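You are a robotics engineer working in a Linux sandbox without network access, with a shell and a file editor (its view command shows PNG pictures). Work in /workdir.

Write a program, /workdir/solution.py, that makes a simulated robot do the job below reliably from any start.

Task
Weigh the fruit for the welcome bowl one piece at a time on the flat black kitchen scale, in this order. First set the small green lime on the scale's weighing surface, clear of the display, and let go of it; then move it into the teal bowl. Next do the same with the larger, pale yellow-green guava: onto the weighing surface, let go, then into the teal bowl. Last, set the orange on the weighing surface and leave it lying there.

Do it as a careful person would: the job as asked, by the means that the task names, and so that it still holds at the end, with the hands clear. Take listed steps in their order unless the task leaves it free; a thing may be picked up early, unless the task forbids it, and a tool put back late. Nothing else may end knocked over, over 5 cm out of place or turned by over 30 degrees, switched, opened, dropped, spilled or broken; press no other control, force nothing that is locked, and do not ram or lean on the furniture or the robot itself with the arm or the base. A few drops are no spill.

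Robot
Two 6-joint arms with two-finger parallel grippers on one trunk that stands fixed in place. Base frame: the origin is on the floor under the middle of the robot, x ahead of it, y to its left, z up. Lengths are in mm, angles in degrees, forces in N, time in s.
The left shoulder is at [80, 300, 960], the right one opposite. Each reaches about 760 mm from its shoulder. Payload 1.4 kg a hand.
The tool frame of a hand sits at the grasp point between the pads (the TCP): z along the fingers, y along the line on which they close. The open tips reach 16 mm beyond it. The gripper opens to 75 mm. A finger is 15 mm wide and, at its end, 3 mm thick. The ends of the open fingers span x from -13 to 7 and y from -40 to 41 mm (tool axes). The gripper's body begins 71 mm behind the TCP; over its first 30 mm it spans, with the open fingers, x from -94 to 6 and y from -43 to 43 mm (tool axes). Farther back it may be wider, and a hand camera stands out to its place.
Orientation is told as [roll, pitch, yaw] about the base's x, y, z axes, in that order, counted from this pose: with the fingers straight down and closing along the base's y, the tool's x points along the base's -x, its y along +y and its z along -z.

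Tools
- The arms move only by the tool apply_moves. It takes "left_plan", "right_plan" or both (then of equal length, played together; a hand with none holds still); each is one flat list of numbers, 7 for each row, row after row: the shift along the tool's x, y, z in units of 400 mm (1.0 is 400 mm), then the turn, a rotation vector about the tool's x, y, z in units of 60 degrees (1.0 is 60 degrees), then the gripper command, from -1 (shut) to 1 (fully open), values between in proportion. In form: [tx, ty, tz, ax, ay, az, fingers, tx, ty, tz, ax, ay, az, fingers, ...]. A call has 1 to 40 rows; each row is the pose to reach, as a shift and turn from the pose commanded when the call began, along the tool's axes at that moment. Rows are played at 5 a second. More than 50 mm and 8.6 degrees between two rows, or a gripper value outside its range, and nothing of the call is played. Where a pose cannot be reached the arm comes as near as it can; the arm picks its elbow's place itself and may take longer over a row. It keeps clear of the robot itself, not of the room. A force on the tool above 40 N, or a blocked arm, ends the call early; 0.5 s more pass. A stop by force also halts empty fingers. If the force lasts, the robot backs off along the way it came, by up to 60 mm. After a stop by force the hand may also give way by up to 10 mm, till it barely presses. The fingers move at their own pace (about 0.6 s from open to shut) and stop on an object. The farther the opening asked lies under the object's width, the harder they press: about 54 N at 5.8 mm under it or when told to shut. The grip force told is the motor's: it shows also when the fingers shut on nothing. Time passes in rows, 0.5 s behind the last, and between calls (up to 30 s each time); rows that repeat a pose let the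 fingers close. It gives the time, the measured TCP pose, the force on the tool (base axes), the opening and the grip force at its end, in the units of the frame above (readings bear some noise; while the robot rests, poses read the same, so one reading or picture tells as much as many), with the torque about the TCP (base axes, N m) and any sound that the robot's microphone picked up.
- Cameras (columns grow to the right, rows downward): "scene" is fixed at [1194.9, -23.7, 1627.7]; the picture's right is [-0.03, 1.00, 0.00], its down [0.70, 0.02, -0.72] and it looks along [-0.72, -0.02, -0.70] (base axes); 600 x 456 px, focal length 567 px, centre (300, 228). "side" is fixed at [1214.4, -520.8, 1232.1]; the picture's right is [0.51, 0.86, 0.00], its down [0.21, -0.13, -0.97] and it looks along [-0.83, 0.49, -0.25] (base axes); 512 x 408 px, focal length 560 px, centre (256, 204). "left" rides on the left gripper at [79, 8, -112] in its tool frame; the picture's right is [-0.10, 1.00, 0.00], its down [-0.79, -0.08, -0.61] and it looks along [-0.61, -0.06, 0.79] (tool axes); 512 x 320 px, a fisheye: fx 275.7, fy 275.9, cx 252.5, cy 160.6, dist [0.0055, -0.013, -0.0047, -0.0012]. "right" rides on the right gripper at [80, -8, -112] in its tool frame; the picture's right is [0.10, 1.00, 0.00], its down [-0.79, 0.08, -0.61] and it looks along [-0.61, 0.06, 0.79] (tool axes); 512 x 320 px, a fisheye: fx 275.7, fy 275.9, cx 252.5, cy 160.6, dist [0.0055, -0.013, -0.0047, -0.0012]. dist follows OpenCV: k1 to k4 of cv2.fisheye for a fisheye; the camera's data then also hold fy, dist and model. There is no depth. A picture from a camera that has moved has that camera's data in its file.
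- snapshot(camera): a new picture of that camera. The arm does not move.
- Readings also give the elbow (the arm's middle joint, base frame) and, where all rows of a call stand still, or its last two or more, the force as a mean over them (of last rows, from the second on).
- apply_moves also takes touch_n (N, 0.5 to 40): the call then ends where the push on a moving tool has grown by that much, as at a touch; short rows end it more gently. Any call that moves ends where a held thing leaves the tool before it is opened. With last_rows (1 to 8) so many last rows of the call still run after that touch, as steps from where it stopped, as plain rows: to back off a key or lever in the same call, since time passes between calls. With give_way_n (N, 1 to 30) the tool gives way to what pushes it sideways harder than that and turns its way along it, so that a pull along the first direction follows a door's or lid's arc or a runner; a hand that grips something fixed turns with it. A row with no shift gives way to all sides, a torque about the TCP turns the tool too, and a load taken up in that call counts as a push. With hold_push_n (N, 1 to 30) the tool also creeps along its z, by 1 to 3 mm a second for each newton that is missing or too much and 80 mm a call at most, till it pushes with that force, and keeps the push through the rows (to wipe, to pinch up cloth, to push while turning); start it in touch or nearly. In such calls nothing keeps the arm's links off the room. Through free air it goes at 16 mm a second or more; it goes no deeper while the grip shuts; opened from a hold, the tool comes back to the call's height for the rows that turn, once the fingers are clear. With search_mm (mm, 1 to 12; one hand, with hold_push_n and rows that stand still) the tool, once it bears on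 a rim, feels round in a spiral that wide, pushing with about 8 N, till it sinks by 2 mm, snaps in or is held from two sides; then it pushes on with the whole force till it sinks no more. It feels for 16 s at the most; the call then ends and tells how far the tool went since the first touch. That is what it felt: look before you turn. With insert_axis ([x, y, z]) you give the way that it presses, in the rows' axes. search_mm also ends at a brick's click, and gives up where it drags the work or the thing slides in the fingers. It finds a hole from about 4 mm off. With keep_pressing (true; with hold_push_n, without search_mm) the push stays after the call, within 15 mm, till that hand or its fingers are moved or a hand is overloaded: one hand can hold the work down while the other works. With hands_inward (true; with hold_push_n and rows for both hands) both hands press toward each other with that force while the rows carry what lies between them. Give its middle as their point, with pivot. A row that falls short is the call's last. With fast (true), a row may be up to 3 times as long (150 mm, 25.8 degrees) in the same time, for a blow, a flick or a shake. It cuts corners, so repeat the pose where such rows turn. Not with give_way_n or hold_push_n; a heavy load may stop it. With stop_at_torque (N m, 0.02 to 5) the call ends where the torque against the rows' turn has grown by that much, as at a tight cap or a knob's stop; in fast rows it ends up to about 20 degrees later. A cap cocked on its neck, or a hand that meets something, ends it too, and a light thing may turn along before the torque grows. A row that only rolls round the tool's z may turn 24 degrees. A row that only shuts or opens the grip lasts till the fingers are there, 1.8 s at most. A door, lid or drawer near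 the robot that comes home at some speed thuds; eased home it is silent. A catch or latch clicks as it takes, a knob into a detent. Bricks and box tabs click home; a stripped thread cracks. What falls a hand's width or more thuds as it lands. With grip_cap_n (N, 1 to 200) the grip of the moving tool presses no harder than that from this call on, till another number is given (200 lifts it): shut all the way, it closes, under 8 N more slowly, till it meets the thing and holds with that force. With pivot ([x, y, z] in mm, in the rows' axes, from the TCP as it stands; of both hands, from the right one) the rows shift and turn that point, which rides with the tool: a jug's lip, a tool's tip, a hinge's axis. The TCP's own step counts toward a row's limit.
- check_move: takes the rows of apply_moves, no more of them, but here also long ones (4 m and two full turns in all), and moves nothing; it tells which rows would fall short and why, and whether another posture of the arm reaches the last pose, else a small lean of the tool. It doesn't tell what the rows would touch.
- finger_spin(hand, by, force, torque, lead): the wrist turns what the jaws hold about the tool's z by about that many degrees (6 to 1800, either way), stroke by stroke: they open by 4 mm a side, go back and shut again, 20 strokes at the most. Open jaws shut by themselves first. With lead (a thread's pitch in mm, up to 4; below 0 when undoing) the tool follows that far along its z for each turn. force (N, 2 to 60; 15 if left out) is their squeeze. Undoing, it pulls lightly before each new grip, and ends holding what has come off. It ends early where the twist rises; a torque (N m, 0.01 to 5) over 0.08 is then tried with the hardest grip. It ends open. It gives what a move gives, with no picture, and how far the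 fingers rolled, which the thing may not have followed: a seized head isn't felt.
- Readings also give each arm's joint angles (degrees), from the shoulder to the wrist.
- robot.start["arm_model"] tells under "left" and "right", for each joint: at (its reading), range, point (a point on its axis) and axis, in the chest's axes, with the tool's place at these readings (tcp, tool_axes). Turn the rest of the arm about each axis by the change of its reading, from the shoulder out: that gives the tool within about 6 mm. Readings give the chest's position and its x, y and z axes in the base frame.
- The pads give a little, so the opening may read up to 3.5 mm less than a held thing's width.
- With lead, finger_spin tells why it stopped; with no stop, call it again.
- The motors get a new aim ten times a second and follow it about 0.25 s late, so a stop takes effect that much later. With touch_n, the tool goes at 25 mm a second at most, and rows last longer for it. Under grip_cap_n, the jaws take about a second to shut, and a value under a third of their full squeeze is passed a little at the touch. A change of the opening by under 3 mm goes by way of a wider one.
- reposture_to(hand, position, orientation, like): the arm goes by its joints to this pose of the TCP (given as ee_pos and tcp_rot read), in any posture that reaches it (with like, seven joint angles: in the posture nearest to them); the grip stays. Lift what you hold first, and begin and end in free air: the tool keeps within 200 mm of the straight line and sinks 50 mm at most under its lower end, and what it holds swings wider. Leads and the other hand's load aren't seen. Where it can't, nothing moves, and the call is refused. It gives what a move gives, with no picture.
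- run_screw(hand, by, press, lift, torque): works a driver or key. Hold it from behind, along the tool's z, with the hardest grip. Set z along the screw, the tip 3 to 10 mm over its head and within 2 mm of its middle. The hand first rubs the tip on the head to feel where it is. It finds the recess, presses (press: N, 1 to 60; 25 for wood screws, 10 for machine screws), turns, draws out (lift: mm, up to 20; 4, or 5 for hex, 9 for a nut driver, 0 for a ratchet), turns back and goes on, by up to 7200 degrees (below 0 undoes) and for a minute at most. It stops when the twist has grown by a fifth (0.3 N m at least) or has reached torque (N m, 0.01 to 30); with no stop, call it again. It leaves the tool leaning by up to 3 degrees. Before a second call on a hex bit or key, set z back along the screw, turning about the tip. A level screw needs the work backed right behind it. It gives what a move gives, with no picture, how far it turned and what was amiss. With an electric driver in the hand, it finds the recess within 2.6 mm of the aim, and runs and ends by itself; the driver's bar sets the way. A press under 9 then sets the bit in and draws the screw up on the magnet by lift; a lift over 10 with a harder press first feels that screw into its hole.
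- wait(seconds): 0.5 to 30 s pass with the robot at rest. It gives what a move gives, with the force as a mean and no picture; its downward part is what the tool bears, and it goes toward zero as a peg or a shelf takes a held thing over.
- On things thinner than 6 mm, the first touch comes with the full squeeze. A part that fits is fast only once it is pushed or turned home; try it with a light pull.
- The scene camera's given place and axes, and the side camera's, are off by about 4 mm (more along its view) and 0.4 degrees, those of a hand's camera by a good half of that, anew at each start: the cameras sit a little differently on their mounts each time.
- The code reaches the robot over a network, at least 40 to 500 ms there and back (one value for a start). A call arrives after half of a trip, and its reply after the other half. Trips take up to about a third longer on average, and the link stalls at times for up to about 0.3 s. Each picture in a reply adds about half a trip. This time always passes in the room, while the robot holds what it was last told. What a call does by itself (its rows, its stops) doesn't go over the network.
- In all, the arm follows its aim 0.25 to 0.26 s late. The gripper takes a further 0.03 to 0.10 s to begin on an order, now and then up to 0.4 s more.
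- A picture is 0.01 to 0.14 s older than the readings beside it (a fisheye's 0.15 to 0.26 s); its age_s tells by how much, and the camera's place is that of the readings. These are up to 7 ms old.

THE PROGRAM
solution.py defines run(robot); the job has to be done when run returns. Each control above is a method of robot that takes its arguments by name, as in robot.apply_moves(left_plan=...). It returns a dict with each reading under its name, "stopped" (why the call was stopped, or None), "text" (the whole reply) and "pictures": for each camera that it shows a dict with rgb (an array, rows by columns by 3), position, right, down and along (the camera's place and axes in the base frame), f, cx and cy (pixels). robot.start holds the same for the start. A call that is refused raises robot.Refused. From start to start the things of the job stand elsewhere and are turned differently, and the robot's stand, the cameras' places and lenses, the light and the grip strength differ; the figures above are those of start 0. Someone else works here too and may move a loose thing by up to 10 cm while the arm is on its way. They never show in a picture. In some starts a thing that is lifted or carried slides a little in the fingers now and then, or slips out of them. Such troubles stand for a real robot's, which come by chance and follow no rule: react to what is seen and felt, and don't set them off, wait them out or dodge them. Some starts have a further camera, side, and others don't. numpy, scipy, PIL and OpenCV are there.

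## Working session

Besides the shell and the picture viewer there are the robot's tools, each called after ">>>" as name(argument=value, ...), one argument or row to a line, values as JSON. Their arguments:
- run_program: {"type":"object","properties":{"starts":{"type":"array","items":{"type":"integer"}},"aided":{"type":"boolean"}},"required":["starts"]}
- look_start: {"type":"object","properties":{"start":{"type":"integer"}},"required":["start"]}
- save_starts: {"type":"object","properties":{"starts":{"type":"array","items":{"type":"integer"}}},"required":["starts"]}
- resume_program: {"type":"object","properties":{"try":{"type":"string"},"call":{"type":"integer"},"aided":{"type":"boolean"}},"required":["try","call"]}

Start 0 reads:
time_s: 0.0
left_ee_pos: [306.2, 299.9, 885.2]
left_tcp_rot: [-0.4, -0.2, 0.0]
left_wrist_force: [0.0, -0.1, 0.3]
left_moment: [0.01, -0.01, -0.01]
left_grip_width: 74.8
left_gripper_force: 0.1
left_joint angles: [-0.2, 7.9, 0.0, 118.2, 53.7, 89.6, -0.3]
left_elbow: [116.3, 298.4, 1223.5]
right_ee_pos: [308.7, -302.0, 884.8]
right_tcp_rot: [-0.4, -0.8, -0.1]
right_wrist_force: [0.0, -0.4, 0.1]
right_moment: [-0.04, -0.04, 0.02]
right_grip_width: 74.7
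right_gripper_force: 0.0
right_joint angles: [-0.2, 7.8, 0.0, 118.2, 53.1, 90.4, -0.2]
right_elbow: [115.7, -300.2, 1222.6]
chest position: [-0.1, -0.0, 960.1]
chest axes: [[1.0, 0.0, 0.0], [0.0, 1.0, 0.0], [0.0, 0.0, 1.0]]
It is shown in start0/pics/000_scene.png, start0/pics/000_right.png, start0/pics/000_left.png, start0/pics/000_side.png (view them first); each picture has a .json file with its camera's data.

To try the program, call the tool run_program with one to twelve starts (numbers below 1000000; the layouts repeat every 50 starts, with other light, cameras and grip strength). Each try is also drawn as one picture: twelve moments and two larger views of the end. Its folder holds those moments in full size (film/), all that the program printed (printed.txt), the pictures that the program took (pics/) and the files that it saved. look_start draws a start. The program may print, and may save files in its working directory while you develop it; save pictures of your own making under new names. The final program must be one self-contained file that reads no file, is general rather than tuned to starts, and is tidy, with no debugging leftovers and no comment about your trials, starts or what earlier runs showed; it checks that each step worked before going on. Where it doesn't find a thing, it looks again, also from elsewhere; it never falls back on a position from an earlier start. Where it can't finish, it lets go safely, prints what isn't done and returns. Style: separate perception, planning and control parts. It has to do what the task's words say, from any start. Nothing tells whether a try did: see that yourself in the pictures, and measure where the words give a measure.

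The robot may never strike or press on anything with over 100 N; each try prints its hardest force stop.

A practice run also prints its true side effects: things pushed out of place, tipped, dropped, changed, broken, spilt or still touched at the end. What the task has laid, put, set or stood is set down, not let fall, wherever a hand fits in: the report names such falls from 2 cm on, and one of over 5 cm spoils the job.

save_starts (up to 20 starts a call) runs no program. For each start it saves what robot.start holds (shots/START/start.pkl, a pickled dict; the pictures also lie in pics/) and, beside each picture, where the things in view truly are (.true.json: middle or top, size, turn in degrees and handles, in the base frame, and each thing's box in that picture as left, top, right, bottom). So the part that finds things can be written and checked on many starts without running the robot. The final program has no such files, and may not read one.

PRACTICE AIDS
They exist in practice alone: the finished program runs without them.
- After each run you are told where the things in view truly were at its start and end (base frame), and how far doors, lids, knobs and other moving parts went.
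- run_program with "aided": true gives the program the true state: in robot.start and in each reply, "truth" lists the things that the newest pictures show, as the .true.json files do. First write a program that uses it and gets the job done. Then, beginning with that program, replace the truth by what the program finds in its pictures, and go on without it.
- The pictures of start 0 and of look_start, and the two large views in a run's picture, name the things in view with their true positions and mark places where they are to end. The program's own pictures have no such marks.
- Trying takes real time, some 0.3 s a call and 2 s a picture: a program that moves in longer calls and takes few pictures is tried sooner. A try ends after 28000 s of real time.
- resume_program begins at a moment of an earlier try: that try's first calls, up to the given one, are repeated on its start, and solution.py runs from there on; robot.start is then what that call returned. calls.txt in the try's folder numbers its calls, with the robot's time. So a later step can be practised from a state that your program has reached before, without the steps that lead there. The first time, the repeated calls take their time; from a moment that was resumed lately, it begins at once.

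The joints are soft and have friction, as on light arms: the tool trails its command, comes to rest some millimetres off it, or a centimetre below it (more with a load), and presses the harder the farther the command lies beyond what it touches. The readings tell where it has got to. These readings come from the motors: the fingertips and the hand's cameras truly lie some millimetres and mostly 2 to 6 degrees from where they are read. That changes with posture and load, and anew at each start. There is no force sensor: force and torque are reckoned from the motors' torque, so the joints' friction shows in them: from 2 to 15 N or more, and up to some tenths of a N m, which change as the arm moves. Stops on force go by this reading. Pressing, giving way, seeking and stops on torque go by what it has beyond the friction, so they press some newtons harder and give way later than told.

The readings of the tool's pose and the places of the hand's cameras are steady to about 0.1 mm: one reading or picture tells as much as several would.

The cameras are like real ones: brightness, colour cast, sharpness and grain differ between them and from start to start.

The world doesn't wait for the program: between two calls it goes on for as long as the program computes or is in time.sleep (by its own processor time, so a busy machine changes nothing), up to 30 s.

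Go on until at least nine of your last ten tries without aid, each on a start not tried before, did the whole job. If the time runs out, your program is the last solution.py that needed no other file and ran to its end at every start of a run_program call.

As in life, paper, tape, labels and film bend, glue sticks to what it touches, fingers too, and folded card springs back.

```bash
cd /workdir; ls -laR . | head -50; for f in start0/pics/*.json; do echo $f; cat $f; echo; done; nproc; python3 -c "import numpy, scipy, cv2, PIL; print(numpy.__version__, scipy.__version__, cv2.__version__, PIL.__version__)"; pip list 2>/dev/null
```

```text
.:
total 16
drwxr-xr-x  4 agent agent 4096 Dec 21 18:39 .
drwxr-xr-x 22 root  root  4096 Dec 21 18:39 ..
drwxr-xr-x  2 agent agent 4096 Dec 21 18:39 pics
drwxr-xr-x  3 agent agent 4096 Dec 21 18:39 start0

./pics:
total 8
drwxr-xr-x 2 agent agent 4096 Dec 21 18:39 .
drwxr-xr-x 4 agent agent 4096 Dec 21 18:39 ..

./start0:
total 12
drwxr-xr-x 3 agent agent 4096 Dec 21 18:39 .
drwxr-xr-x 4 agent agent 4096 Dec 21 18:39 ..
drwxr-xr-x 2 agent agent 4096 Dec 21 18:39 pics

./start0/pics:
total 1100
drwxr-xr-x 2 agent agent   4096 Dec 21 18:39 .
drwxr-xr-x 3 agent agent   4096 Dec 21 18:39 ..
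-rw-r--r-- 1 agent agent    273 Jan  1  1970 000_left.json
-rw-r--r-- 1 agent agent 198814 Jan  1  1970 000_left.png
-rw-r--r-- 1 agent agent    273 Jan  1  1970 000_right.json
-rw-r--r-- 1 agent agent 208316 Jan  1  1970 000_right.png
-rw-r--r-- 1 agent agent    196 Jan  1  1970 000_scene.json
-rw-r--r-- 1 agent agent 342697 Jan  1  1970 000_scene.png
-rw-r--r-- 1 agent agent    197 Jan  1  1970 000_side.json
-rw-r--r-- 1 agent agent 347118 Jan  1  1970 000_side.png
start0/pics/000_left.json
{"position": [226.3, 307.7, 996.9], "right": [0.0977, 0.9951, -0.0073], "down": [0.7843, -0.0725, 0.6162], "along": [0.6127, -0.066, -0.7876], "f": 275.7, "cx": 252.5, "cy": 160.6, "fy": 275.9, "dist": [0.0055, -0.013, -0.0047, -0.0012], "model": "fisheye", "age_s": 0.173}
start0/pics/000_right.json
{"position": [229.2, -308.6, 995.8], "right": [-0.0968, 0.9953, -0.0083], "down": [0.7774, 0.0807, 0.6238], "along": [0.6215, 0.054, -0.7815], "f": 275.7, "cx": 252.5, "cy": 160.6, "fy": 275.9, "dist": [0.0055, -0.013, -0.0047, -0.0012], "model": "fisheye", "age_s": 0.213}
start0/pics/000_scene.json
{"position": [1194.9, -23.7, 1627.7], "right": [-0.0295, 0.9996, 0.0], "down": [0.6983, 0.0206, -0.7155], "along": [-0.7152, -0.0211, -0.6986], "f": 566.9, "cx": 300.0, "cy": 228.0, "age_s": 0.05}
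start0/pics/000_side.json
{"position": [1214.4, -520.8, 1232.1], "right": [0.5071, 0.8619, 0.0], "down": [0.2144, -0.1261, -0.9686], "along": [-0.8348, 0.4911, -0.2487], "f": 560.5, "cx": 256.0, "cy": 204.0, "age_s": 0.046}
2
2.3.5 1.16.1 4.12.0 12.3.0
```

View /workdir/start0/pics/000_scene.png

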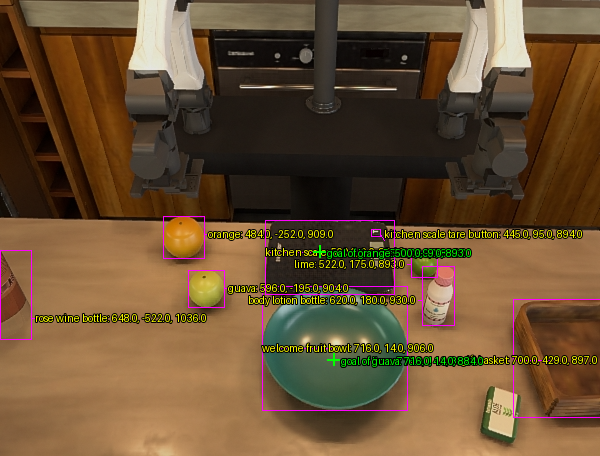

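View /workdir/start0/pics/000_right.png

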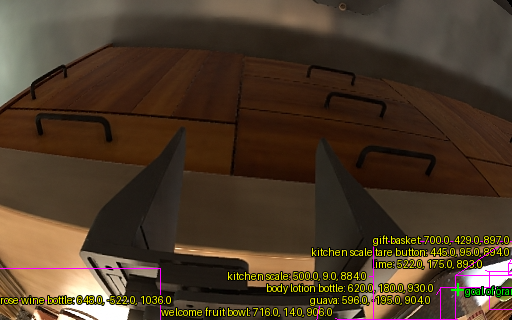

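View /workdir/start0/pics/000_left.png

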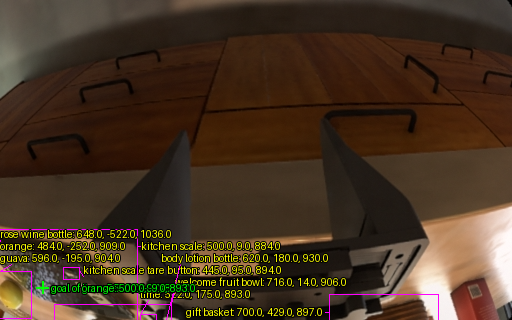

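View /workdir/start0/pics/000_side.png

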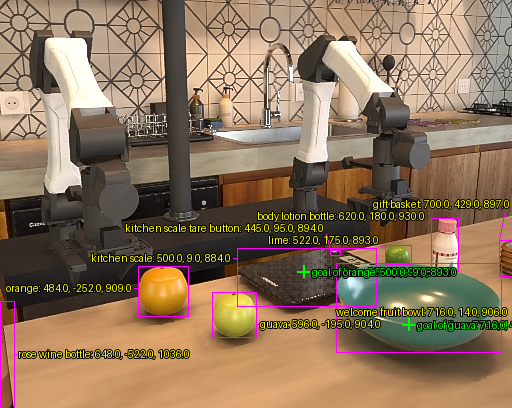

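>>> save_starts(
  starts=[0,1,2,3,4,5,6,7,8,9,10,11,12,13,14,15,16,17,18,19],
)

```text
shots/0: start.pkl, pics/000_scene.true.json, pics/000_right.true.json, pics/000_left.true.json, pics/000_side.true.json
shots/1: start.pkl, pics/000_scene.true.json, pics/000_right.true.json, pics/000_left.true.json, pics/000_side.true.json
shots/2: start.pkl, pics/000_scene.true.json, pics/000_right.true.json, pics/000_left.true.json, pics/000_side.true.json
shots/3: start.pkl, pics/000_scene.true.json, pics/000_right.true.json, pics/000_left.true.json, pics/000_side.true.json
shots/4: start.pkl, pics/000_scene.true.json, pics/000_right.true.json, pics/000_left.true.json, pics/000_side.true.json
shots/5: start.pkl, pics/000_scene.true.json, pics/000_right.true.json, pics/000_left.true.json, pics/000_side.true.json
shots/6: start.pkl, pics/000_scene.true.json, pics/000_right.true.json, pics/000_left.true.json, pics/000_side.true.json
shots/7: start.pkl, pics/000_scene.true.json, pics/000_right.true.json, pics/000_left.true.json, pics/000_side.true.json
shots/8: start.pkl, pics/000_scene.true.json, pics/000_right.true.json, pics/000_left.true.json, pics/000_side.true.json
shots/9: start.pkl, pics/000_scene.true.json, pics/000_right.true.json, pics/000_left.true.json, pics/000_side.true.json
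shots/10: start.pkl, pics/000_scene.true.json, pics/000_right.true.json, pics/000_left.true.json, pics/000_side.true.json
shots/11: start.pkl, pics/000_scene.true.json, pics/000_right.true.json, pics/000_left.true.json, pics/000_side.true.json
shots/12: start.pkl, pics/000_scene.true.json, pics/000_right.true.json, pics/000_left.true.json, pics/000_side.true.json
shots/13: start.pkl, pics/000_scene.true.json, pics/000_right.true.json, pics/000_left.true.json, pics/000_side.true.json
shots/14: start.pkl, pics/000_scene.true.json, pics/000_right.true.json, pics/000_left.true.json, pics/000_side.true.json
shots/15: start.pkl, pics/000_scene.true.json, pics/000_right.true.json, pics/000_left.true.json, pics/000_side.true.json
shots/16: start.pkl, pics/000_scene.true.json, pics/000_right.true.json, pics/000_left.true.json, pics/000_side.true.json
shots/17: start.pkl, pics/000_scene.true.json, pics/000_right.true.json, pics/000_left.true.json, pics/000_side.true.json
shots/18: start.pkl, pics/000_scene.true.json, pics/000_right.true.json, pics/000_left.true.json, pics/000_side.true.json
shots/19: start.pkl, pics/000_scene.true.json, pics/000_right.true.json, pics/000_left.true.json, pics/000_side.true.json
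```

```bash
cd /workdir; ls -R shots/0; cat shots/0/pics/000_scene.true.json; python3 -c "
import pickle
d=pickle.load(open('shots/0/start.pkl','rb'))
for k,v in d.items():
    if k=='pictures':
        for c,p in v.items(): print(c,{a:(b if a!='rgb' else b.shape) for a,b in p.items()})
    else: print(k,':',v)
"
```

```text
shots/0:
pics
start.pkl

shots/0/pics:
000_left.json
000_left.png
000_left.true.json
000_right.json
000_right.png
000_right.true.json
000_scene.json
000_scene.png
000_scene.true.json
000_side.json
000_side.png
000_side.true.json
{"time_s": 0.0, "things": [{"name": "lime", "centre": [522.0, 175.0, 893.0], "size": [48.0, 46.0, 44.0], "yaw": 92.0, "tilt": 43, "foot_top_z": [855.0, 931.0], "box": [411, 251, 437, 277]}, {"name": "kitchen scale pan", "top": [500.0, -9.0, 893.0], "size": [146.0, 140.0], "yaw": 180.0}, {"name": "welcome fruit bowl", "centre": [716.0, 14.0, 906.0], "size": [210.0, 200.0, 62.0], "yaw": 173.0, "tilt": 0, "foot_top_z": [875.0, 937.0], "box": [262, 286, 407, 410]}, {"name": "guava", "centre": [596.0, -195.0, 904.0], "size": [59.0, 59.0, 57.0], "yaw": -155.0, "tilt": 0, "foot_top_z": [875.0, 932.0], "box": [188, 270, 224, 307]}, {"name": "orange", "centre": [484.0, -252.0, 909.0], "size": [72.0, 72.0, 69.0], "yaw": -139.0, "tilt": 0, "foot_top_z": [875.0, 944.0], "box": [163, 216, 204, 258]}, {"name": "kitchen scale tare button", "centre": [445.0, 95.0, 894.0], "handles": [[445.0, 95.0, 896.0]], "moves": "slides", "axis": [0.0, 0.0, -1.0], "now": -0.0, "shut_open": [0.0, 2.0], "box": [371, 229, 380, 236]}, {"name": "body lotion bottle", "centre": [620.0, 180.0, 930.0], "size": [38.0, 38.0, 110.0], "yaw": 75.0, "tilt": 0, "foot_top_z": [875.0, 985.0], "box": [422, 266, 454, 325]}, {"name": "kitchen scale", "centre": [500.0, 9.0,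 884.0], "size": [170.0, 220.0, 18.0], "yaw": 180.0, "tilt": 0, "foot_top_z": [875.0, 893.0], "box": [265, 220, 394, 294]}, {"name": "gift basket", "centre": [700.0, 429.0, 897.0], "size": [240.0, 170.0, 45.0], "yaw": 94.0, "tilt": 0, "foot_top_z": [875.0, 920.0], "box": [513, 299, 600, 417]}, {"name": "rose wine bottle", "centre": [648.0, -522.0, 1036.0], "size": [87.0, 87.0, 322.0], "yaw": 122.0, "tilt": 0, "foot_top_z": [875.0, 1197.0], "box": [0, 250, 31, 339]}]}stopped : None
text : time_s: 0.0
left_ee_pos: [306.2, 299.9, 885.2]
left_tcp_rot: [-0.4, -0.2, 0.0]
left_wrist_force: [0.0, -0.1, 0.3]
left_moment: [0.01, -0.01, -0.01]
left_grip_width: 74.8
left_gripper_force: 0.1
left_joint angles: [-0.2, 7.9, 0.0, 118.2, 53.7, 89.6, -0.3]
left_elbow: [116.3, 298.4, 1223.5]
right_ee_pos: [308.7, -302.0, 884.8]
right_tcp_rot: [-0.4, -0.8, -0.1]
right_wrist_force: [0.0, -0.4, 0.1]
right_moment: [-0.04, -0.04, 0.02]
right_grip_width: 74.7
right_gripper_force: 0.0
right_joint angles: [-0.2, 7.8, 0.0, 118.2, 53.1, 90.4, -0.2]
right_elbow: [115.7, -300.2, 1222.6]
chest position: [-0.1, -0.0, 960.1]
chest axes: [[1.0, 0.0, 0.0], [0.0, 1.0, 0.0], [0.0, 0.0, 1.0]]
time_s : 0.0
left_ee_pos : [306.2, 299.9, 885.2]
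left_tcp_rot : [-0.4, -0.2, 0.0]
left_wrist_force : [0.0, -0.1, 0.3]
left_moment : [0.01, -0.01, -0.01]
left_grip_width : 74.8
left_gripper_force : 0.1
left_joint angles : [-0.2, 7.9, 0.0, 118.2, 53.7, 89.6, -0.3]
left_elbow : [116.3, 298.4, 1223.5]
right_ee_pos : [308.7, -302.0, 884.8]
right_tcp_rot : [-0.4, -0.8, -0.1]
right_wrist_force : [0.0, -0.4, 0.1]
right_moment : [-0.04, -0.04, 0.02]
right_grip_width : 74.7
right_gripper_force : 0.0
right_joint angles : [-0.2, 7.8, 0.0, 118.2, 53.1, 90.4, -0.2]
right_elbow : [115.7, -300.2, 1222.6]
chest position : [-0.1, -0.0, 960.1]
chest axes : [[1.0, 0.0, 0.0], [0.0, 1.0, 0.0], [0.0, 0.0, 1.0]]
scene {'position': array([1194.9,  -23.7, 1627.7]), 'right': array([-0.0295,  0.9996,  0.    ]), 'down': array([ 0.6983,  0.0206, -0.7155]), 'along': array([-0.7152, -0.0211, -0.6986]), 'f': 566.9, 'cx': 300.0, 'cy': 228.0, 'age_s': 0.05, 'rgb': (456, 600, 3)}
right {'position': array([ 229.2, -308.6,  995.8]), 'right': array([-0.0968,  0.9953, -0.0083]), 'down': array([0.7774, 0.0807, 0.6238]), 'along': array([ 0.6215,  0.054 , -0.7815]), 'f': 275.7, 'cx': 252.5, 'cy': 160.6, 'fy': 275.9, 'dist': array([ 0.0055, -0.013 , -0.0047, -0.0012]), 'model': 'fisheye', 'age_s': 0.213, 'rgb': (320, 512, 3)}
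left {'position': array([226.3, 307.7, 996.9]), 'right': array([ 0.0977,  0.9951, -0.0073]), 'down': array([ 0.7843, -0.0725,  0.6162]), 'along': array([ 0.6127, -0.066 , -0.7876]), 'f': 275.7, 'cx': 252.5, 'cy': 160.6, 'fy': 275.9, 'dist': array([ 0.0055, -0.013 , -0.0047, -0.0012]), 'model': 'fisheye', 'age_s': 0.173, 'rgb': (320, 512, 3)}
side {'position': array([1214.4, -520.8, 1232.1]), 'right': array([0.5071, 0.8619, 0.    ]), 'down': array([ 0.2144, -0.1261, -0.9686]), 'along': array([-0.8348,  0.4911, -0.2487]), 'f': 560.5, 'cx': 256.0, 'cy': 204.0, 'age_s': 0.046, 'rgb': (408, 512, 3)}
arm_model : {'left': {'at': [-0.21, 7.91, 0.0, 118.21, 53.71, 89.58, -0.25], 'range': [[-148.0, 173.0], [-88.0, 118.0], [0.0, 0.0], [2.0, 175.0], [-88.0, 88.0], [2.0, 178.0], [-118.0, 118.0]], 'point': [[60.0, 300.0, -40.9], [80.0, 300.0, 0.0], [80.0, 300.0, 0.0], [116.3, 300.2, 261.5], [349.6, 301.1, 165.5], [389.3, 301.2, 91.7], [349.9, 300.8, 56.2]], 'axis': [[0.0, 0.0, -1.0], [-0.0037, 1.0, 0.0], [0.0, 0.0, 0.0], [-0.0037, 1.0, 0.0], [-0.0037, 1.0, 0.0], [1.0, 0.0037, 0.003], [-0.0031, 0.0073, 1.0]], 'slides': [False, False, False, False, False, False, False], 'tcp': [306.3, 299.9, -74.9], 'tool_axes': [[-1.0, 0.0007, -0.0031], [0.0007, 1.0, -0.0073], [0.0031, -0.0073, -1.0]]}, 'right': {'at': [-0.22, 7.84, 0.0, 118.24, 53.11, 90.37, -0.16], 'range': [[-148.0, 173.0], [-88.0, 118.0], [0.0, 0.0], [2.0, 175.0], [-88.0, 88.0], [2.0, 178.0], [-118.0, 118.0]], 'point': [[60.0, -300.0, -40.9], [80.0, -300.1, 0.0], [80.0, -300.1, 0.0], [116.0, -300.2, 261.5], [349.4, -301.1, 165.8], [389.9, -301.3, 92.3], [350.9, -301.3, 56.5]], 'axis': [[0.0, 0.0, 1.0], [0.0039, 1.0, 0.0], [0.0, 0.0, 0.0], [0.0039, 1.0, 0.0], [0.0039, 1.0, 0.0], [-0.9999, 0.0039, -0.0142], [0.0142, -0.0064, -0.9999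]], 'slides': [False, False, False, False, False, False, False], 'tcp': [308.8, -302.1, -75.1], 'tool_axes': [[-0.9999, 0.001, -0.0142], [0.0011, 1.0, -0.0064], [0.0142, -0.0064, -0.9999]]}}
```

>>> save_starts(
  starts=[20,21,22,23,24,25,26,27,28,29,30,31,32,33,34],
)

```text
shots/20: start.pkl, pics/000_scene.true.json, pics/000_right.true.json, pics/000_left.true.json, pics/000_side.true.json
shots/21: start.pkl, pics/000_scene.true.json, pics/000_right.true.json, pics/000_left.true.json, pics/000_side.true.json
shots/22: start.pkl, pics/000_scene.true.json, pics/000_right.true.json, pics/000_left.true.json, pics/000_side.true.json
shots/23: start.pkl, pics/000_scene.true.json, pics/000_right.true.json, pics/000_left.true.json, pics/000_side.true.json
shots/24: start.pkl, pics/000_scene.true.json, pics/000_right.true.json, pics/000_left.true.json, pics/000_side.true.json
shots/25: start.pkl, pics/000_scene.true.json, pics/000_right.true.json, pics/000_left.true.json, pics/000_side.true.json
shots/26: start.pkl, pics/000_scene.true.json, pics/000_right.true.json, pics/000_left.true.json, pics/000_side.true.json
shots/27: start.pkl, pics/000_scene.true.json, pics/000_right.true.json, pics/000_left.true.json, pics/000_side.true.json
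shots/28: start.pkl, pics/000_scene.true.json, pics/000_right.true.json, pics/000_left.true.json, pics/000_side.true.json
shots/29: start.pkl, pics/000_scene.true.json, pics/000_right.true.json, pics/000_left.true.json, pics/000_side.true.json
shots/30: start.pkl, pics/000_scene.true.json, pics/000_right.true.json, pics/000_left.true.json, pics/000_side.true.json
shots/31: start.pkl, pics/000_scene.true.json, pics/000_right.true.json, pics/000_left.true.json, pics/000_side.true.json
shots/32: start.pkl, pics/000_scene.true.json, pics/000_right.true.json, pics/000_left.true.json, pics/000_side.true.json
shots/33: start.pkl, pics/000_scene.true.json, pics/000_right.true.json, pics/000_left.true.json, pics/000_side.true.json
shots/34: start.pkl, pics/000_scene.true.json, pics/000_right.true.json, pics/000_left.true.json, pics/000_side.true.json
```

```bash
cd /workdir; cat > tools_sheet.py <<'E'
import sys,pickle,numpy as np,cv2
def sheet(ims,cols,path,labels=None):
    h=max(i.shape[0] for i in ims); w=max(i.shape[1] for i in ims)
    rows=(len(ims)+cols-1)//cols
    S=np.zeros((rows*h,cols*w,3),np.uint8)
    for k,i in enumerate(ims):
        i=np.ascontiguousarray(i)
        if labels: cv2.putText(i,str(labels[k]),(4,18),0,0.6,(255,255,0),2)
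        S[k//cols*h:k//cols*h+i.shape[0],k%cols*w:k%cols*w+i.shape[1]]=i
    cv2.imwrite(path,S[...,::-1])
if __name__=='__main__':
    cam=sys.argv[1]; ss=list(range(int(sys.argv[2]),int(sys.argv[3])))
    ims=[];lab=[]
    for s in ss:
        d=pickle.load(open(f'shots/{s}/start.pkl','rb'))
        if cam in d['pictures']: ims.append(d['pictures'][cam]['rgb'].copy());lab.append(s)
    sheet(ims,3,sys.argv[4],lab)
E
mkdir -p view; python3 tools_sheet.py scene 0 9 view/s0.png; python3 tools_sheet.py scene 9 18 view/s1.png
python3 - <<'E'
import json,pickle
for s in range(20):
    d=pickle.load(open(f'shots/{s}/start.pkl','rb'))
    t=json.load(open(f'shots/{s}/pics/000_scene.true.json'))
    print(s,list(d['pictures']),d['left_ee_pos'],d['right_ee_pos'],d['chest position'],d['pictures']['scene']['position'],d['pictures']['scene']['f'])
    for o in sorted(t['things'],key=lambda o:o['name']):
        print('    ',o['name'],o.get('centre',o.get('top')),o.get('size'),o.get('yaw'),o.get('tilt'),o.get('foot_top_z'))
E
```

```text
0 ['scene', 'right', 'left', 'side'] [306.2, 299.9, 885.2] [308.7, -302.0, 884.8] [-0.1, -0.0, 960.1] [1194.9  -23.7 1627.7] 566.9
     body lotion bottle [620.0, 180.0, 930.0] [38.0, 38.0, 110.0] 75.0 0 [875.0, 985.0]
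     gift basket [700.0, 429.0, 897.0] [240.0, 170.0, 45.0] 94.0 0 [875.0, 920.0]
     guava [596.0, -195.0, 904.0] [59.0, 59.0, 57.0] -155.0 0 [875.0, 932.0]
     kitchen scale [500.0, 9.0, 884.0] [170.0, 220.0, 18.0] 180.0 0 [875.0, 893.0]
     kitchen scale pan [500.0, -9.0, 893.0] [146.0, 140.0] 180.0 None None
     kitchen scale tare button [445.0, 95.0, 894.0] None None None None
     lime [522.0, 175.0, 893.0] [48.0, 46.0, 44.0] 92.0 43 [855.0, 931.0]
     orange [484.0, -252.0, 909.0] [72.0, 72.0, 69.0] -139.0 0 [875.0, 944.0]
     rose wine bottle [648.0, -522.0, 1036.0] [87.0, 87.0, 322.0] 122.0 0 [875.0, 1197.0]
     welcome fruit bowl [716.0, 14.0, 906.0] [210.0, 200.0, 62.0] 173.0 0 [875.0, 937.0]
1 ['scene', 'right', 'left', 'side'] [306.2, 298.2, 885.2] [305.9, -300.4, 884.6] [-0.2, 0.0, 959.8] [1057.6 -512.2 1494.9] 597.1
     body lotion bottle [620.0, 230.0, 930.0] [38.0, 38.0, 110.0] 75.0 0 [875.0, 985.0]
     gift basket [670.0, 450.0, 897.0] [240.0, 170.0, 45.0] 94.0 0 [875.0, 920.0]
     guava [632.0, -227.0, 904.0] [59.0, 59.0, 57.0] 28.0 0 [875.0, 932.0]
     kitchen scale [470.0, 30.0, 884.0] [170.0, 220.0, 18.0] 180.0 0 [875.0, 893.0]
     kitchen scale pan [470.0, 12.0, 893.0] [146.0, 140.0] 180.0 None None
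     kitchen scale tare button [415.0, 116.0, 894.0] None None None None
     lime [516.0, 208.0, 893.0] [48.0, 46.0, 44.0] -33.0 43 [855.0, 931.0]
     orange [483.0, -142.0, 909.0] [72.0, 72.0, 69.0] 110.0 0 [875.0, 944.0]
     rose wine bottle [648.0, -472.0, 1036.0] [87.0, 87.0, 322.0] 122.0 0 [875.0, 1197.0]
     welcome fruit bowl [719.0, 70.0, 906.0] [210.0, 200.0, 62.0] -83.0 0 [875.0, 937.0]
2 ['scene', 'right', 'left', 'side'] [305.3, 297.9, 884.2] [309.1, -299.8, 885.2] [0.1, -0.1, 960.1] [ 221.7  737.  1973.8] 626.4
     body lotion bottle [620.0, 180.0, 930.0] [38.0, 38.0, 110.0] 75.0 0 [875.0, 985.0]
     gift basket [700.0, 430.0, 897.0] [240.0, 170.0, 45.0] 94.0 0 [875.0, 920.0]
     guava [740.0, -206.0, 904.0] [59.0, 59.0, 57.0] -18.0 0 [875.0, 932.0]
     kitchen scale [500.0, 10.0, 884.0] [170.0, 220.0, 18.0] 180.0 0 [875.0, 893.0]
     kitchen scale pan [500.0, -8.0, 893.0] [146.0, 140.0] 180.0 None None
     kitchen scale tare button [445.0, 96.0, 894.0] None None None None
     lime [498.0, 269.0, 893.0] [48.0, 46.0, 44.0] 59.0 43 [855.0, 931.0]
     orange [620.0, -213.0, 909.0] [72.0, 72.0, 69.0] -153.0 0 [875.0, 944.0]
     rose wine bottle [648.0, -522.0, 1036.0] [87.0, 87.0, 322.0] 122.0 0 [875.0, 1197.0]
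     welcome fruit bowl [701.0, 20.0, 906.0] [210.0, 200.0, 62.0] -89.0 0 [875.0, 937.0]
3 ['scene', 'right', 'left', 'side'] [307.0, 302.7, 884.9] [306.5, -297.6, 884.6] [-0.0, 0.1, 960.0] [ 710.1 -626.  1672.3] 485.2
     body lotion bottle [620.0, 230.0, 930.0] [38.0, 38.0, 110.0] 75.0 0 [875.0, 985.0]
     guava [748.0, -280.0, 904.0] [59.0, 59.0, 57.0] -34.0 0 [875.0, 932.0]
     kitchen scale [535.0, 30.0, 884.0] [170.0, 220.0, 18.0] 180.0 0 [875.0, 893.0]
     kitchen scale pan [535.0, 12.0, 893.0] [146.0, 140.0] 180.0 None None
     kitchen scale tare button [480.0, 116.0, 894.0] None None None None
     lime [518.0, 217.0, 893.0] [48.0, 46.0, 44.0] 106.0 43 [855.0, 931.0]
     orange [547.0, -275.0, 909.0] [72.0, 72.0, 69.0] 59.0 0 [875.0, 944.0]
     rose wine bottle [648.0, -472.0, 1036.0] [87.0, 87.0, 322.0] 122.0 0 [875.0, 1197.0]
     welcome fruit bowl [735.0, 30.0, 906.0] [210.0, 200.0, 62.0] -10.0 0 [875.0, 937.0]
4 ['scene', 'right', 'left', 'side'] [302.0, 301.4, 890.2] [307.0, -302.1, 884.4] [0.1, -0.0, 960.0] [ 720.1 -532.8 1735.1] 498.2
     body lotion bottle [620.0, 230.0, 930.0] [38.0, 38.0, 110.0] 75.0 0 [875.0, 985.0]
     gift basket [720.0, 450.0, 897.0] [240.0, 170.0, 45.0] 94.0 0 [875.0, 920.0]
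     guava [767.0, -204.0, 904.0] [59.0, 59.0, 57.0] 41.0 0 [875.0, 932.0]
     kitchen scale [520.0, 30.0, 884.0] [170.0, 220.0, 18.0] 180.0 0 [875.0, 893.0]
     kitchen scale pan [520.0, 12.0, 893.0] [146.0, 140.0] 180.0 None None
     kitchen scale tare button [465.0, 116.0, 894.0] None None None None
     lime [514.0, 265.0, 893.0] [48.0, 46.0, 44.0] -146.0 43 [855.0, 931.0]
     orange [449.0, -187.0, 909.0] [72.0, 72.0, 69.0] -7.0 0 [875.0, 944.0]
     rose wine bottle [648.0, -472.0, 1036.0] [87.0, 87.0, 322.0] 122.0 0 [875.0, 1197.0]
     welcome fruit bowl [742.0, 52.0, 906.0] [210.0, 200.0, 62.0] 88.0 0 [875.0, 937.0]
5 ['scene', 'right', 'left', 'side'] [306.6, 299.4, 885.0] [306.0, -302.6, 884.6] [-0.2, 0.1, 960.0] [ 808.4  653.9 1526.8] 536.4
     body lotion bottle [620.0, 130.0, 930.0] [38.0, 38.0, 110.0] 75.0 0 [875.0, 985.0]
     bowl drawer [665.0, 412.0, 640.0] None None None None
     coffee bag [651.0, 560.0, 937.0] [70.0, 45.0, 124.0] 75.0 0 [875.0, 999.0]
     gift basket [731.0, 350.0, 897.0] [240.0, 170.0, 45.0] 94.0 0 [875.0, 920.0]
     guava [706.0, -360.0, 904.0] [59.0, 59.0, 57.0] 65.0 0 [875.0, 932.0]
     kitchen scale [531.0, -70.0, 884.0] [170.0, 220.0, 18.0] 180.0 0 [875.0, 893.0]
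     kitchen scale pan [531.0, -88.0, 893.0] [146.0, 140.0] 180.0 None None
     kitchen scale tare button [476.0, 16.0, 894.0] None None None None
     lime [431.0, 179.0, 893.0] [48.0, 46.0, 44.0] -177.0 43 [855.0, 931.0]
     orange [514.0, -269.0, 909.0] [72.0, 72.0, 69.0] 156.0 0 [875.0, 944.0]
     rose wine bottle [648.0, -572.0, 1036.0] [87.0, 87.0, 322.0] 122.0 0 [875.0, 1197.0]
     welcome fruit bowl [749.0, -18.0, 906.0] [210.0, 200.0, 62.0] 89.0 0 [875.0, 937.0]
6 ['scene', 'right', 'left', 'side'] [306.0, 301.3, 884.4] [302.9, -299.7, 884.2] [-0.0, -0.0, 960.1] [1299.6   61.6 1569.9] 626.4
     body lotion bottle [620.0, 180.0, 930.0] [38.0, 38.0, 110.0] 75.0 0 [875.0, 985.0]
     gift basket [732.0, 400.0, 897.0] [240.0, 170.0, 45.0] 94.0 0 [875.0, 920.0]
     guava [610.0, -317.0, 904.0] [59.0, 59.0, 57.0] -14.0 0 [875.0, 932.0]
     kitchen scale [532.0, -20.0, 884.0] [170.0, 220.0, 18.0] 180.0 0 [875.0, 893.0]
     kitchen scale pan [532.0, -38.0, 893.0] [146.0, 140.0] 180.0 None None
     kitchen scale tare button [477.0, 66.0, 894.0] None None None None
     lime [511.0, 172.0, 893.0] [48.0, 46.0, 44.0] -118.0 43 [855.0, 931.0]
     orange [690.0, -215.0, 909.0] [72.0, 72.0, 69.0] -132.0 0 [875.0, 944.0]
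     rose wine bottle [648.0, -522.0, 1036.0] [87.0, 87.0, 322.0] 122.0 0 [875.0, 1197.0]
     welcome fruit bowl [732.0, -20.0, 906.0] [210.0, 200.0, 62.0] -10.0 0 [875.0, 937.0]
7 ['scene', 'right', 'left', 'side'] [305.4, 298.2, 884.1] [305.9, -301.2, 884.4] [-0.2, 0.0, 960.1] [ 401.3 -632.3 1647.9] 551.2
     body lotion bottle [620.0, 230.0, 930.0] [38.0, 38.0, 110.0] 75.0 0 [875.0, 985.0]
     guava [828.0, -212.0, 904.0] [59.0, 59.0, 57.0] -31.0 0 [875.0, 932.0]
     kitchen scale [542.0, 30.0, 884.0] [170.0, 220.0, 18.0] 180.0 0 [875.0, 893.0]
     kitchen scale pan [542.0, 12.0, 893.0] [146.0, 140.0] 180.0 None None
     kitchen scale tare button [487.0, 116.0, 894.0] None None None None
     lime [478.0, 280.0, 893.0] [48.0, 46.0, 44.0] -86.0 43 [855.0, 931.0]
     orange [444.0, -169.0, 909.0] [72.0, 72.0, 69.0] 64.0 0 [875.0, 944.0]
     rose wine bottle [648.0, -472.0, 1036.0] [87.0, 87.0, 322.0] 122.0 0 [875.0, 1197.0]
     welcome fruit bowl [742.0, 30.0, 906.0] [210.0, 200.0, 62.0] -10.0 0 [875.0, 937.0]
8 ['scene', 'right', 'left', 'side'] [308.8, 300.3, 885.0] [306.1, -300.1, 884.6] [-0.2, 0.1, 960.0] [ 811.1  484.4 1737.6] 562.1
     body lotion bottle [620.0, 230.0, 930.0] [38.0, 38.0, 110.0] 75.0 0 [875.0, 985.0]
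     coffee bag [620.0, 620.0, 937.0] [70.0, 45.0, 124.0] 75.0 0 [875.0, 999.0]
     gift basket [700.0, 410.0, 897.0] [240.0, 170.0, 45.0] 94.0 0 [875.0, 920.0]
     guava [621.0, -266.0, 904.0] [59.0, 59.0, 57.0] 51.0 0 [875.0, 932.0]
     kitchen scale [500.0, -10.0, 884.0] [170.0, 220.0, 18.0] 180.0 0 [875.0, 893.0]
     kitchen scale pan [500.0, -28.0, 893.0] [146.0, 140.0] 180.0 None None
     kitchen scale tare button [445.0, 76.0, 894.0] None None None None
     lime [495.0, 244.0, 893.0] [48.0, 46.0, 44.0] -154.0 43 [855.0, 931.0]
     orange [515.0, -206.0, 909.0] [72.0, 72.0, 69.0] 32.0 0 [875.0, 944.0]
     rose wine bottle [648.0, -472.0, 1036.0] [87.0, 87.0, 322.0] 122.0 0 [875.0, 1197.0]
     welcome fruit bowl [734.0, -23.0, 906.0] [210.0, 200.0, 62.0] -167.0 0 [875.0, 937.0]
9 ['scene', 'right', 'left', 'side'] [306.3, 300.0, 885.4] [306.0, -298.1, 884.6] [-0.1, -0.1, 960.1] [ 650.1  668.8 1693.1] 526.9
     body lotion bottle [620.0, 230.0, 930.0] [38.0, 38.0, 110.0] 75.0 0 [875.0, 985.0]
     guava [805.0, -192.0, 904.0] [59.0, 59.0, 57.0] 55.0 0 [875.0, 932.0]
     kitchen scale [536.0, 30.0, 884.0] [170.0, 220.0, 18.0] 180.0 0 [875.0, 893.0]
     kitchen scale pan [536.0, 12.0, 893.0] [146.0, 140.0] 180.0 None None
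     kitchen scale tare button [481.0, 116.0, 894.0] None None None None
     lime [481.0, 346.0, 893.0] [48.0, 46.0, 44.0] 152.0 43 [855.0, 931.0]
     orange [454.0, -233.0, 909.0] [72.0, 72.0, 69.0] 17.0 0 [875.0, 944.0]
     rose wine bottle [648.0, -472.0, 1036.0] [87.0, 87.0, 322.0] 122.0 0 [875.0, 1197.0]
     welcome fruit bowl [736.0, 30.0, 906.0] [210.0, 200.0, 62.0] -10.0 0 [875.0, 937.0]
10 ['scene', 'right', 'left', 'side'] [306.4, 298.9, 884.9] [306.3, -302.4, 884.4] [0.0, -0.0, 960.0] [1082.9 -500.5 1503.1] 563.2
     body lotion bottle [620.0, 230.0, 930.0] [38.0, 38.0, 110.0] 75.0 0 [875.0, 985.0]
     gift basket [700.0, 472.0, 897.0] [240.0, 170.0, 45.0] 94.0 0 [875.0, 920.0]
     guava [773.0, -115.0, 904.0] [59.0, 59.0, 57.0] 73.0 0 [875.0, 932.0]
     kitchen scale [500.0, 52.0, 884.0] [170.0, 220.0, 18.0] 180.0 0 [875.0, 893.0]
     kitchen scale pan [500.0, 34.0, 893.0] [146.0, 140.0] 180.0 None None
     kitchen scale tare button [445.0, 138.0, 894.0] None None None None
     lime [548.0, 272.0, 893.0] [48.0, 46.0, 44.0] 127.0 43 [855.0, 931.0]
     orange [555.0, -170.0, 909.0] [72.0, 72.0, 69.0] -154.0 0 [875.0, 944.0]
     rose wine bottle [648.0, -472.0, 1036.0] [87.0, 87.0, 322.0] 122.0 0 [875.0, 1197.0]
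     welcome fruit bowl [700.0, 52.0, 906.0] [210.0, 200.0, 62.0] -10.0 0 [875.0, 937.0]
11 ['scene', 'right', 'left', 'side'] [302.4, 300.0, 889.5] [305.6, -299.7, 884.5] [0.3, -0.1, 960.1] [1272.2 -326.3 1508.1] 536.1
     body lotion bottle [620.0, 130.0, 930.0] [38.0, 38.0, 110.0] 75.0 0 [875.0, 985.0]
     coffee bag [647.0, 560.0, 937.0] [70.0, 45.0, 124.0] 75.0 0 [875.0, 999.0]
     gift basket [727.0, 350.0, 897.0] [240.0, 170.0, 45.0] 94.0 0 [875.0, 920.0]
     guava [775.0, -332.0, 904.0] [59.0, 59.0, 57.0] 135.0 0 [875.0, 932.0]
     kitchen scale [527.0, -70.0, 884.0] [170.0, 220.0, 18.0] 180.0 0 [875.0, 893.0]
     kitchen scale pan [527.0, -88.0, 893.0] [146.0, 140.0] 180.0 None None
     kitchen scale tare button [472.0, 16.0, 894.0] None None None None
     lime [509.0, 246.0, 893.0] [48.0, 46.0, 44.0] 107.0 43 [855.0, 931.0]
     orange [562.0, -345.0, 909.0] [72.0, 72.0, 69.0] 2.0 0 [875.0, 944.0]
     welcome fruit bowl [738.0, -16.0, 906.0] [210.0, 200.0, 62.0] 1.0 0 [875.0, 937.0]
12 ['scene', 'right', 'left', 'side'] [305.7, 300.2, 885.4] [306.6, -300.5, 884.6] [-0.1, -0.1, 960.0] [1033.4  561.7 1562.4] 626.4
     body lotion bottle [620.0, 230.0, 930.0] [38.0, 38.0, 110.0] 75.0 0 [875.0, 985.0]
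     guava [746.0, -272.0, 904.0] [59.0, 59.0, 57.0] 46.0 0 [875.0, 932.0]
     kitchen scale [539.0, 30.0, 884.0] [170.0, 220.0, 18.0] 180.0 0 [875.0, 893.0]
     kitchen scale pan [539.0, 12.0, 893.0] [146.0, 140.0] 180.0 None None
     kitchen scale tare button [484.0, 116.0, 894.0] None None None None
     lime [541.0, 283.0, 893.0] [48.0, 46.0, 44.0] 31.0 43 [855.0, 931.0]
     orange [590.0, -152.0, 909.0] [72.0, 72.0, 69.0] -28.0 0 [875.0, 944.0]
     rose wine bottle [648.0, -472.0, 1036.0] [87.0, 87.0, 322.0] 122.0 0 [875.0, 1197.0]
     welcome fruit bowl [739.0, 30.0, 906.0] [210.0, 200.0, 62.0] -10.0 0 [875.0, 937.0]
13 ['scene', 'right', 'left', 'side'] [302.3, 297.9, 888.4] [305.8, -302.2, 884.2] [-0.2, -0.0, 960.1] [ 911.7 -633.3 1592.4] 477.6
     body lotion bottle [620.0, 180.0, 930.0] [38.0, 38.0, 110.0] 75.0 0 [875.0, 985.0]
     coffee bag [620.0, 566.0, 937.0] [70.0, 45.0, 124.0] 75.0 0 [875.0, 999.0]
     gift basket [700.0, 356.0, 897.0] [240.0, 170.0, 45.0] 94.0 0 [875.0, 920.0]
     guava [717.0, -286.0, 904.0] [59.0, 59.0, 57.0] 114.0 0 [875.0, 932.0]
     kitchen scale [500.0, -64.0, 884.0] [170.0, 220.0, 18.0] 180.0 0 [875.0, 893.0]
     kitchen scale pan [500.0, -82.0, 893.0] [146.0, 140.0] 180.0 None None
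     kitchen scale tare button [445.0, 22.0, 894.0] None None None None
     lime [439.0, 228.0, 893.0] [48.0, 46.0, 44.0] 113.0 43 [855.0, 931.0]
     orange [537.0, -268.0, 909.0] [72.0, 72.0, 69.0] 76.0 0 [875.0, 944.0]
     rose wine bottle [648.0, -522.0, 1036.0] [87.0, 87.0, 322.0] 122.0 0 [875.0, 1197.0]
     welcome fruit bowl [742.0, -43.0, 906.0] [210.0, 200.0, 62.0] -60.0 0 [875.0, 937.0]
14 ['scene', 'right', 'left', 'side'] [306.2, 298.3, 885.0] [307.1, -301.0, 884.7] [0.1, -0.1, 960.0] [1010.  -855.1 1820.7] 626.4
     body lotion bottle [620.0, 230.0, 930.0] [38.0, 38.0, 110.0] 75.0 0 [875.0, 985.0]
     gift basket [700.0, 421.0, 897.0] [240.0, 170.0, 45.0] 94.0 0 [875.0, 920.0]
     guava [653.0, -278.0, 904.0] [59.0, 59.0, 57.0] -22.0 0 [875.0, 932.0]
     kitchen scale [500.0, 1.0, 884.0] [170.0, 220.0, 18.0] 180.0 0 [875.0, 893.0]
     kitchen scale pan [500.0, -17.0, 893.0] [146.0, 140.0] 180.0 None None
     kitchen scale tare button [445.0, 87.0, 894.0] None None None None
     lime [526.0, 174.0, 893.0] [48.0, 46.0, 44.0] -73.0 43 [855.0, 931.0]
     orange [480.0, -229.0, 909.0] [72.0, 72.0, 69.0] 93.0 0 [875.0, 944.0]
     rose wine bottle [648.0, -472.0, 1036.0] [87.0, 87.0, 322.0] 122.0 0 [875.0, 1197.0]
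     welcome fruit bowl [747.0, 46.0, 906.0] [210.0, 200.0, 62.0] 86.0 0 [875.0, 937.0]
15 ['scene', 'right', 'left', 'side'] [305.9, 300.5, 884.3] [302.6, -301.4, 884.6] [0.0, 0.0, 960.0] [  55.9 -463.8 1661.3] 489.4
     body lotion bottle [620.0, 130.0, 930.0] [38.0, 38.0, 110.0] 75.0 0 [875.0, 985.0]
     bowl drawer [665.0, 412.0, 640.0] None None None None
     coffee bag [620.0, 592.0, 937.0] [70.0, 45.0, 124.0] 75.0 0 [875.0, 999.0]
     gift basket [700.0, 382.0, 897.0] [240.0, 170.0, 45.0] 94.0 0 [875.0, 920.0]
     guava [670.0, -259.0, 904.0] [59.0, 59.0, 57.0] -170.0 0 [875.0, 932.0]
     kitchen scale [500.0, -38.0, 884.0] [170.0, 220.0, 18.0] 180.0 0 [875.0, 893.0]
     kitchen scale pan [500.0, -56.0, 893.0] [146.0, 140.0] 180.0 None None
     kitchen scale tare button [445.0, 48.0, 894.0] None None None None
     lime [505.0, 267.0, 893.0] [48.0, 46.0, 44.0] 39.0 43 [855.0, 931.0]
     orange [554.0, -276.0, 909.0] [72.0, 72.0, 69.0] -115.0 0 [875.0, 944.0]
     welcome fruit bowl [747.0, -80.0, 906.0] [210.0, 200.0, 62.0] 158.0 0 [875.0, 937.0]
16 ['scene', 'right', 'left', 'side'] [307.0, 301.1, 885.9] [306.8, -300.9, 884.3] [0.2, -0.0, 959.9] [1042.2  576.2 1504.4] 626.4
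     body lotion bottle [620.0, 230.0, 930.0] [38.0, 38.0, 110.0] 75.0 0 [875.0, 985.0]
     gift basket [700.0, 495.0, 897.0] [240.0, 170.0, 45.0] 94.0 0 [875.0, 920.0]
     guava [685.0, -156.0, 904.0] [59.0, 59.0, 57.0] -16.0 0 [875.0, 932.0]
     kitchen scale [500.0, 75.0, 884.0] [170.0, 220.0, 18.0] -180.0 0 [875.0, 893.0]
     kitchen scale pan [500.0, 57.0, 893.0] [146.0, 140.0] -180.0 None None
     kitchen scale tare button [445.0, 161.0, 894.0] None None None None
     lime [592.0, 298.0, 893.0] [48.0, 46.0, 44.0] -35.0 43 [855.0, 931.0]
     orange [538.0, -155.0, 909.0] [72.0, 72.0, 69.0] 91.0 0 [875.0, 944.0]
     rose wine bottle [648.0, -472.0, 1036.0] [87.0, 87.0, 322.0] 122.0 0 [875.0, 1197.0]
     welcome fruit bowl [700.0, 75.0, 906.0] [210.0, 200.0, 62.0] -10.0 0 [875.0, 937.0]
17 ['scene', 'right', 'left', 'side'] [308.0, 301.1, 885.6] [306.4, -300.5, 884.5] [-0.0, 0.2, 960.0] [1070.2 -470.2 2052.2] 626.4
     body lotion bottle [620.0, 230.0, 930.0] [38.0, 38.0, 110.0] 75.0 0 [875.0, 985.0]
     coffee bag [620.0, 612.0, 937.0] [70.0, 45.0, 124.0] 75.0 0 [875.0, 999.0]
     gift basket [700.0, 402.0, 897.0] [240.0, 170.0, 45.0] 94.0 0 [875.0, 920.0]
     guava [555.0, -196.0, 904.0] [59.0, 59.0, 57.0] -78.0 0 [875.0, 932.0]
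     kitchen scale [500.0, -18.0, 884.0] [170.0, 220.0, 18.0] 180.0 0 [875.0, 893.0]
     kitchen scale pan [500.0, -36.0, 893.0] [146.0, 140.0] 180.0 None None
     kitchen scale tare button [445.0, 68.0, 894.0] None None None None
     lime [519.0, 235.0, 893.0] [48.0, 46.0, 44.0] -51.0 43 [855.0, 931.0]
     orange [445.0, -243.0, 909.0] [72.0, 72.0, 69.0] -46.0 0 [875.0, 944.0]
     rose wine bottle [648.0, -472.0, 1036.0] [87.0, 87.0, 322.0] 122.0 0 [875.0, 1197.0]
     welcome fruit bowl [730.0, -27.0, 906.0] [210.0, 200.0, 62.0] 96.0 0 [875.0, 937.0]
18 ['scene', 'right', 'left', 'side'] [305.3, 301.5, 884.7] [305.5, -302.2, 884.4] [-0.1, -0.1, 959.9] [1354.1 -250.9 1991.3] 626.4
     body lotion bottle [620.0, 130.0, 930.0] [38.0, 38.0, 110.0] 75.0 0 [875.0, 985.0]
     bowl drawer [665.0, 412.0, 640.0] None None None None
     coffee bag [620.0, 525.0, 937.0] [70.0, 45.0, 124.0] 75.0 0 [875.0, 999.0]
     gift basket [700.0, 315.0, 897.0] [240.0, 170.0, 45.0] 94.0 0 [875.0, 920.0]
     guava [672.0, -322.0, 904.0] [59.0, 59.0, 57.0] -29.0 0 [875.0, 932.0]
     kitchen scale [500.0, -105.0, 884.0] [170.0, 220.0, 18.0] 180.0 0 [875.0, 893.0]
     kitchen scale pan [500.0, -123.0, 893.0] [146.0, 140.0] 180.0 None None
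     kitchen scale tare button [445.0, -19.0, 894.0] None None None None
     lime [430.0, 98.0, 893.0] [48.0, 46.0, 44.0] -63.0 43 [855.0, 931.0]
     orange [502.0, -372.0, 909.0] [72.0, 72.0, 69.0] -112.0 0 [875.0, 944.0]
     welcome fruit bowl [739.0, -87.0, 906.0] [210.0, 200.0, 62.0] 71.0 0 [875.0, 937.0]
19 ['scene', 'right', 'left', 'side'] [306.0, 299.8, 885.4] [307.1, -302.2, 884.5] [-0.1, -0.1, 959.8] [1022.   570.1 1538.1] 560.3
     body lotion bottle [620.0, 180.0, 930.0] [38.0, 38.0, 110.0] 75.0 0 [875.0, 985.0]
     gift basket [700.0, 428.0, 897.0] [240.0, 170.0, 45.0] 94.0 0 [875.0, 920.0]
     guava [653.0, -201.0, 904.0] [59.0, 59.0, 57.0] 87.0 0 [875.0, 932.0]
     kitchen scale [500.0, 8.0, 884.0] [170.0, 220.0, 18.0] 180.0 0 [875.0, 893.0]
     kitchen scale pan [500.0, -10.0, 893.0] [146.0, 140.0] 180.0 None None
     kitchen scale tare button [445.0, 94.0, 894.0] None None None None
     lime [459.0, 310.0, 893.0] [48.0, 46.0, 44.0] -127.0 43 [855.0, 931.0]
     orange [547.0, -281.0, 909.0] [72.0, 72.0, 69.0] -151.0 0 [875.0, 944.0]
     rose wine bottle [648.0, -522.0, 1036.0] [87.0, 87.0, 322.0] 122.0 0 [875.0, 1197.0]
     welcome fruit bowl [700.0, 8.0, 906.0] [210.0, 200.0, 62.0] -10.0 0 [875.0, 937.0]
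```

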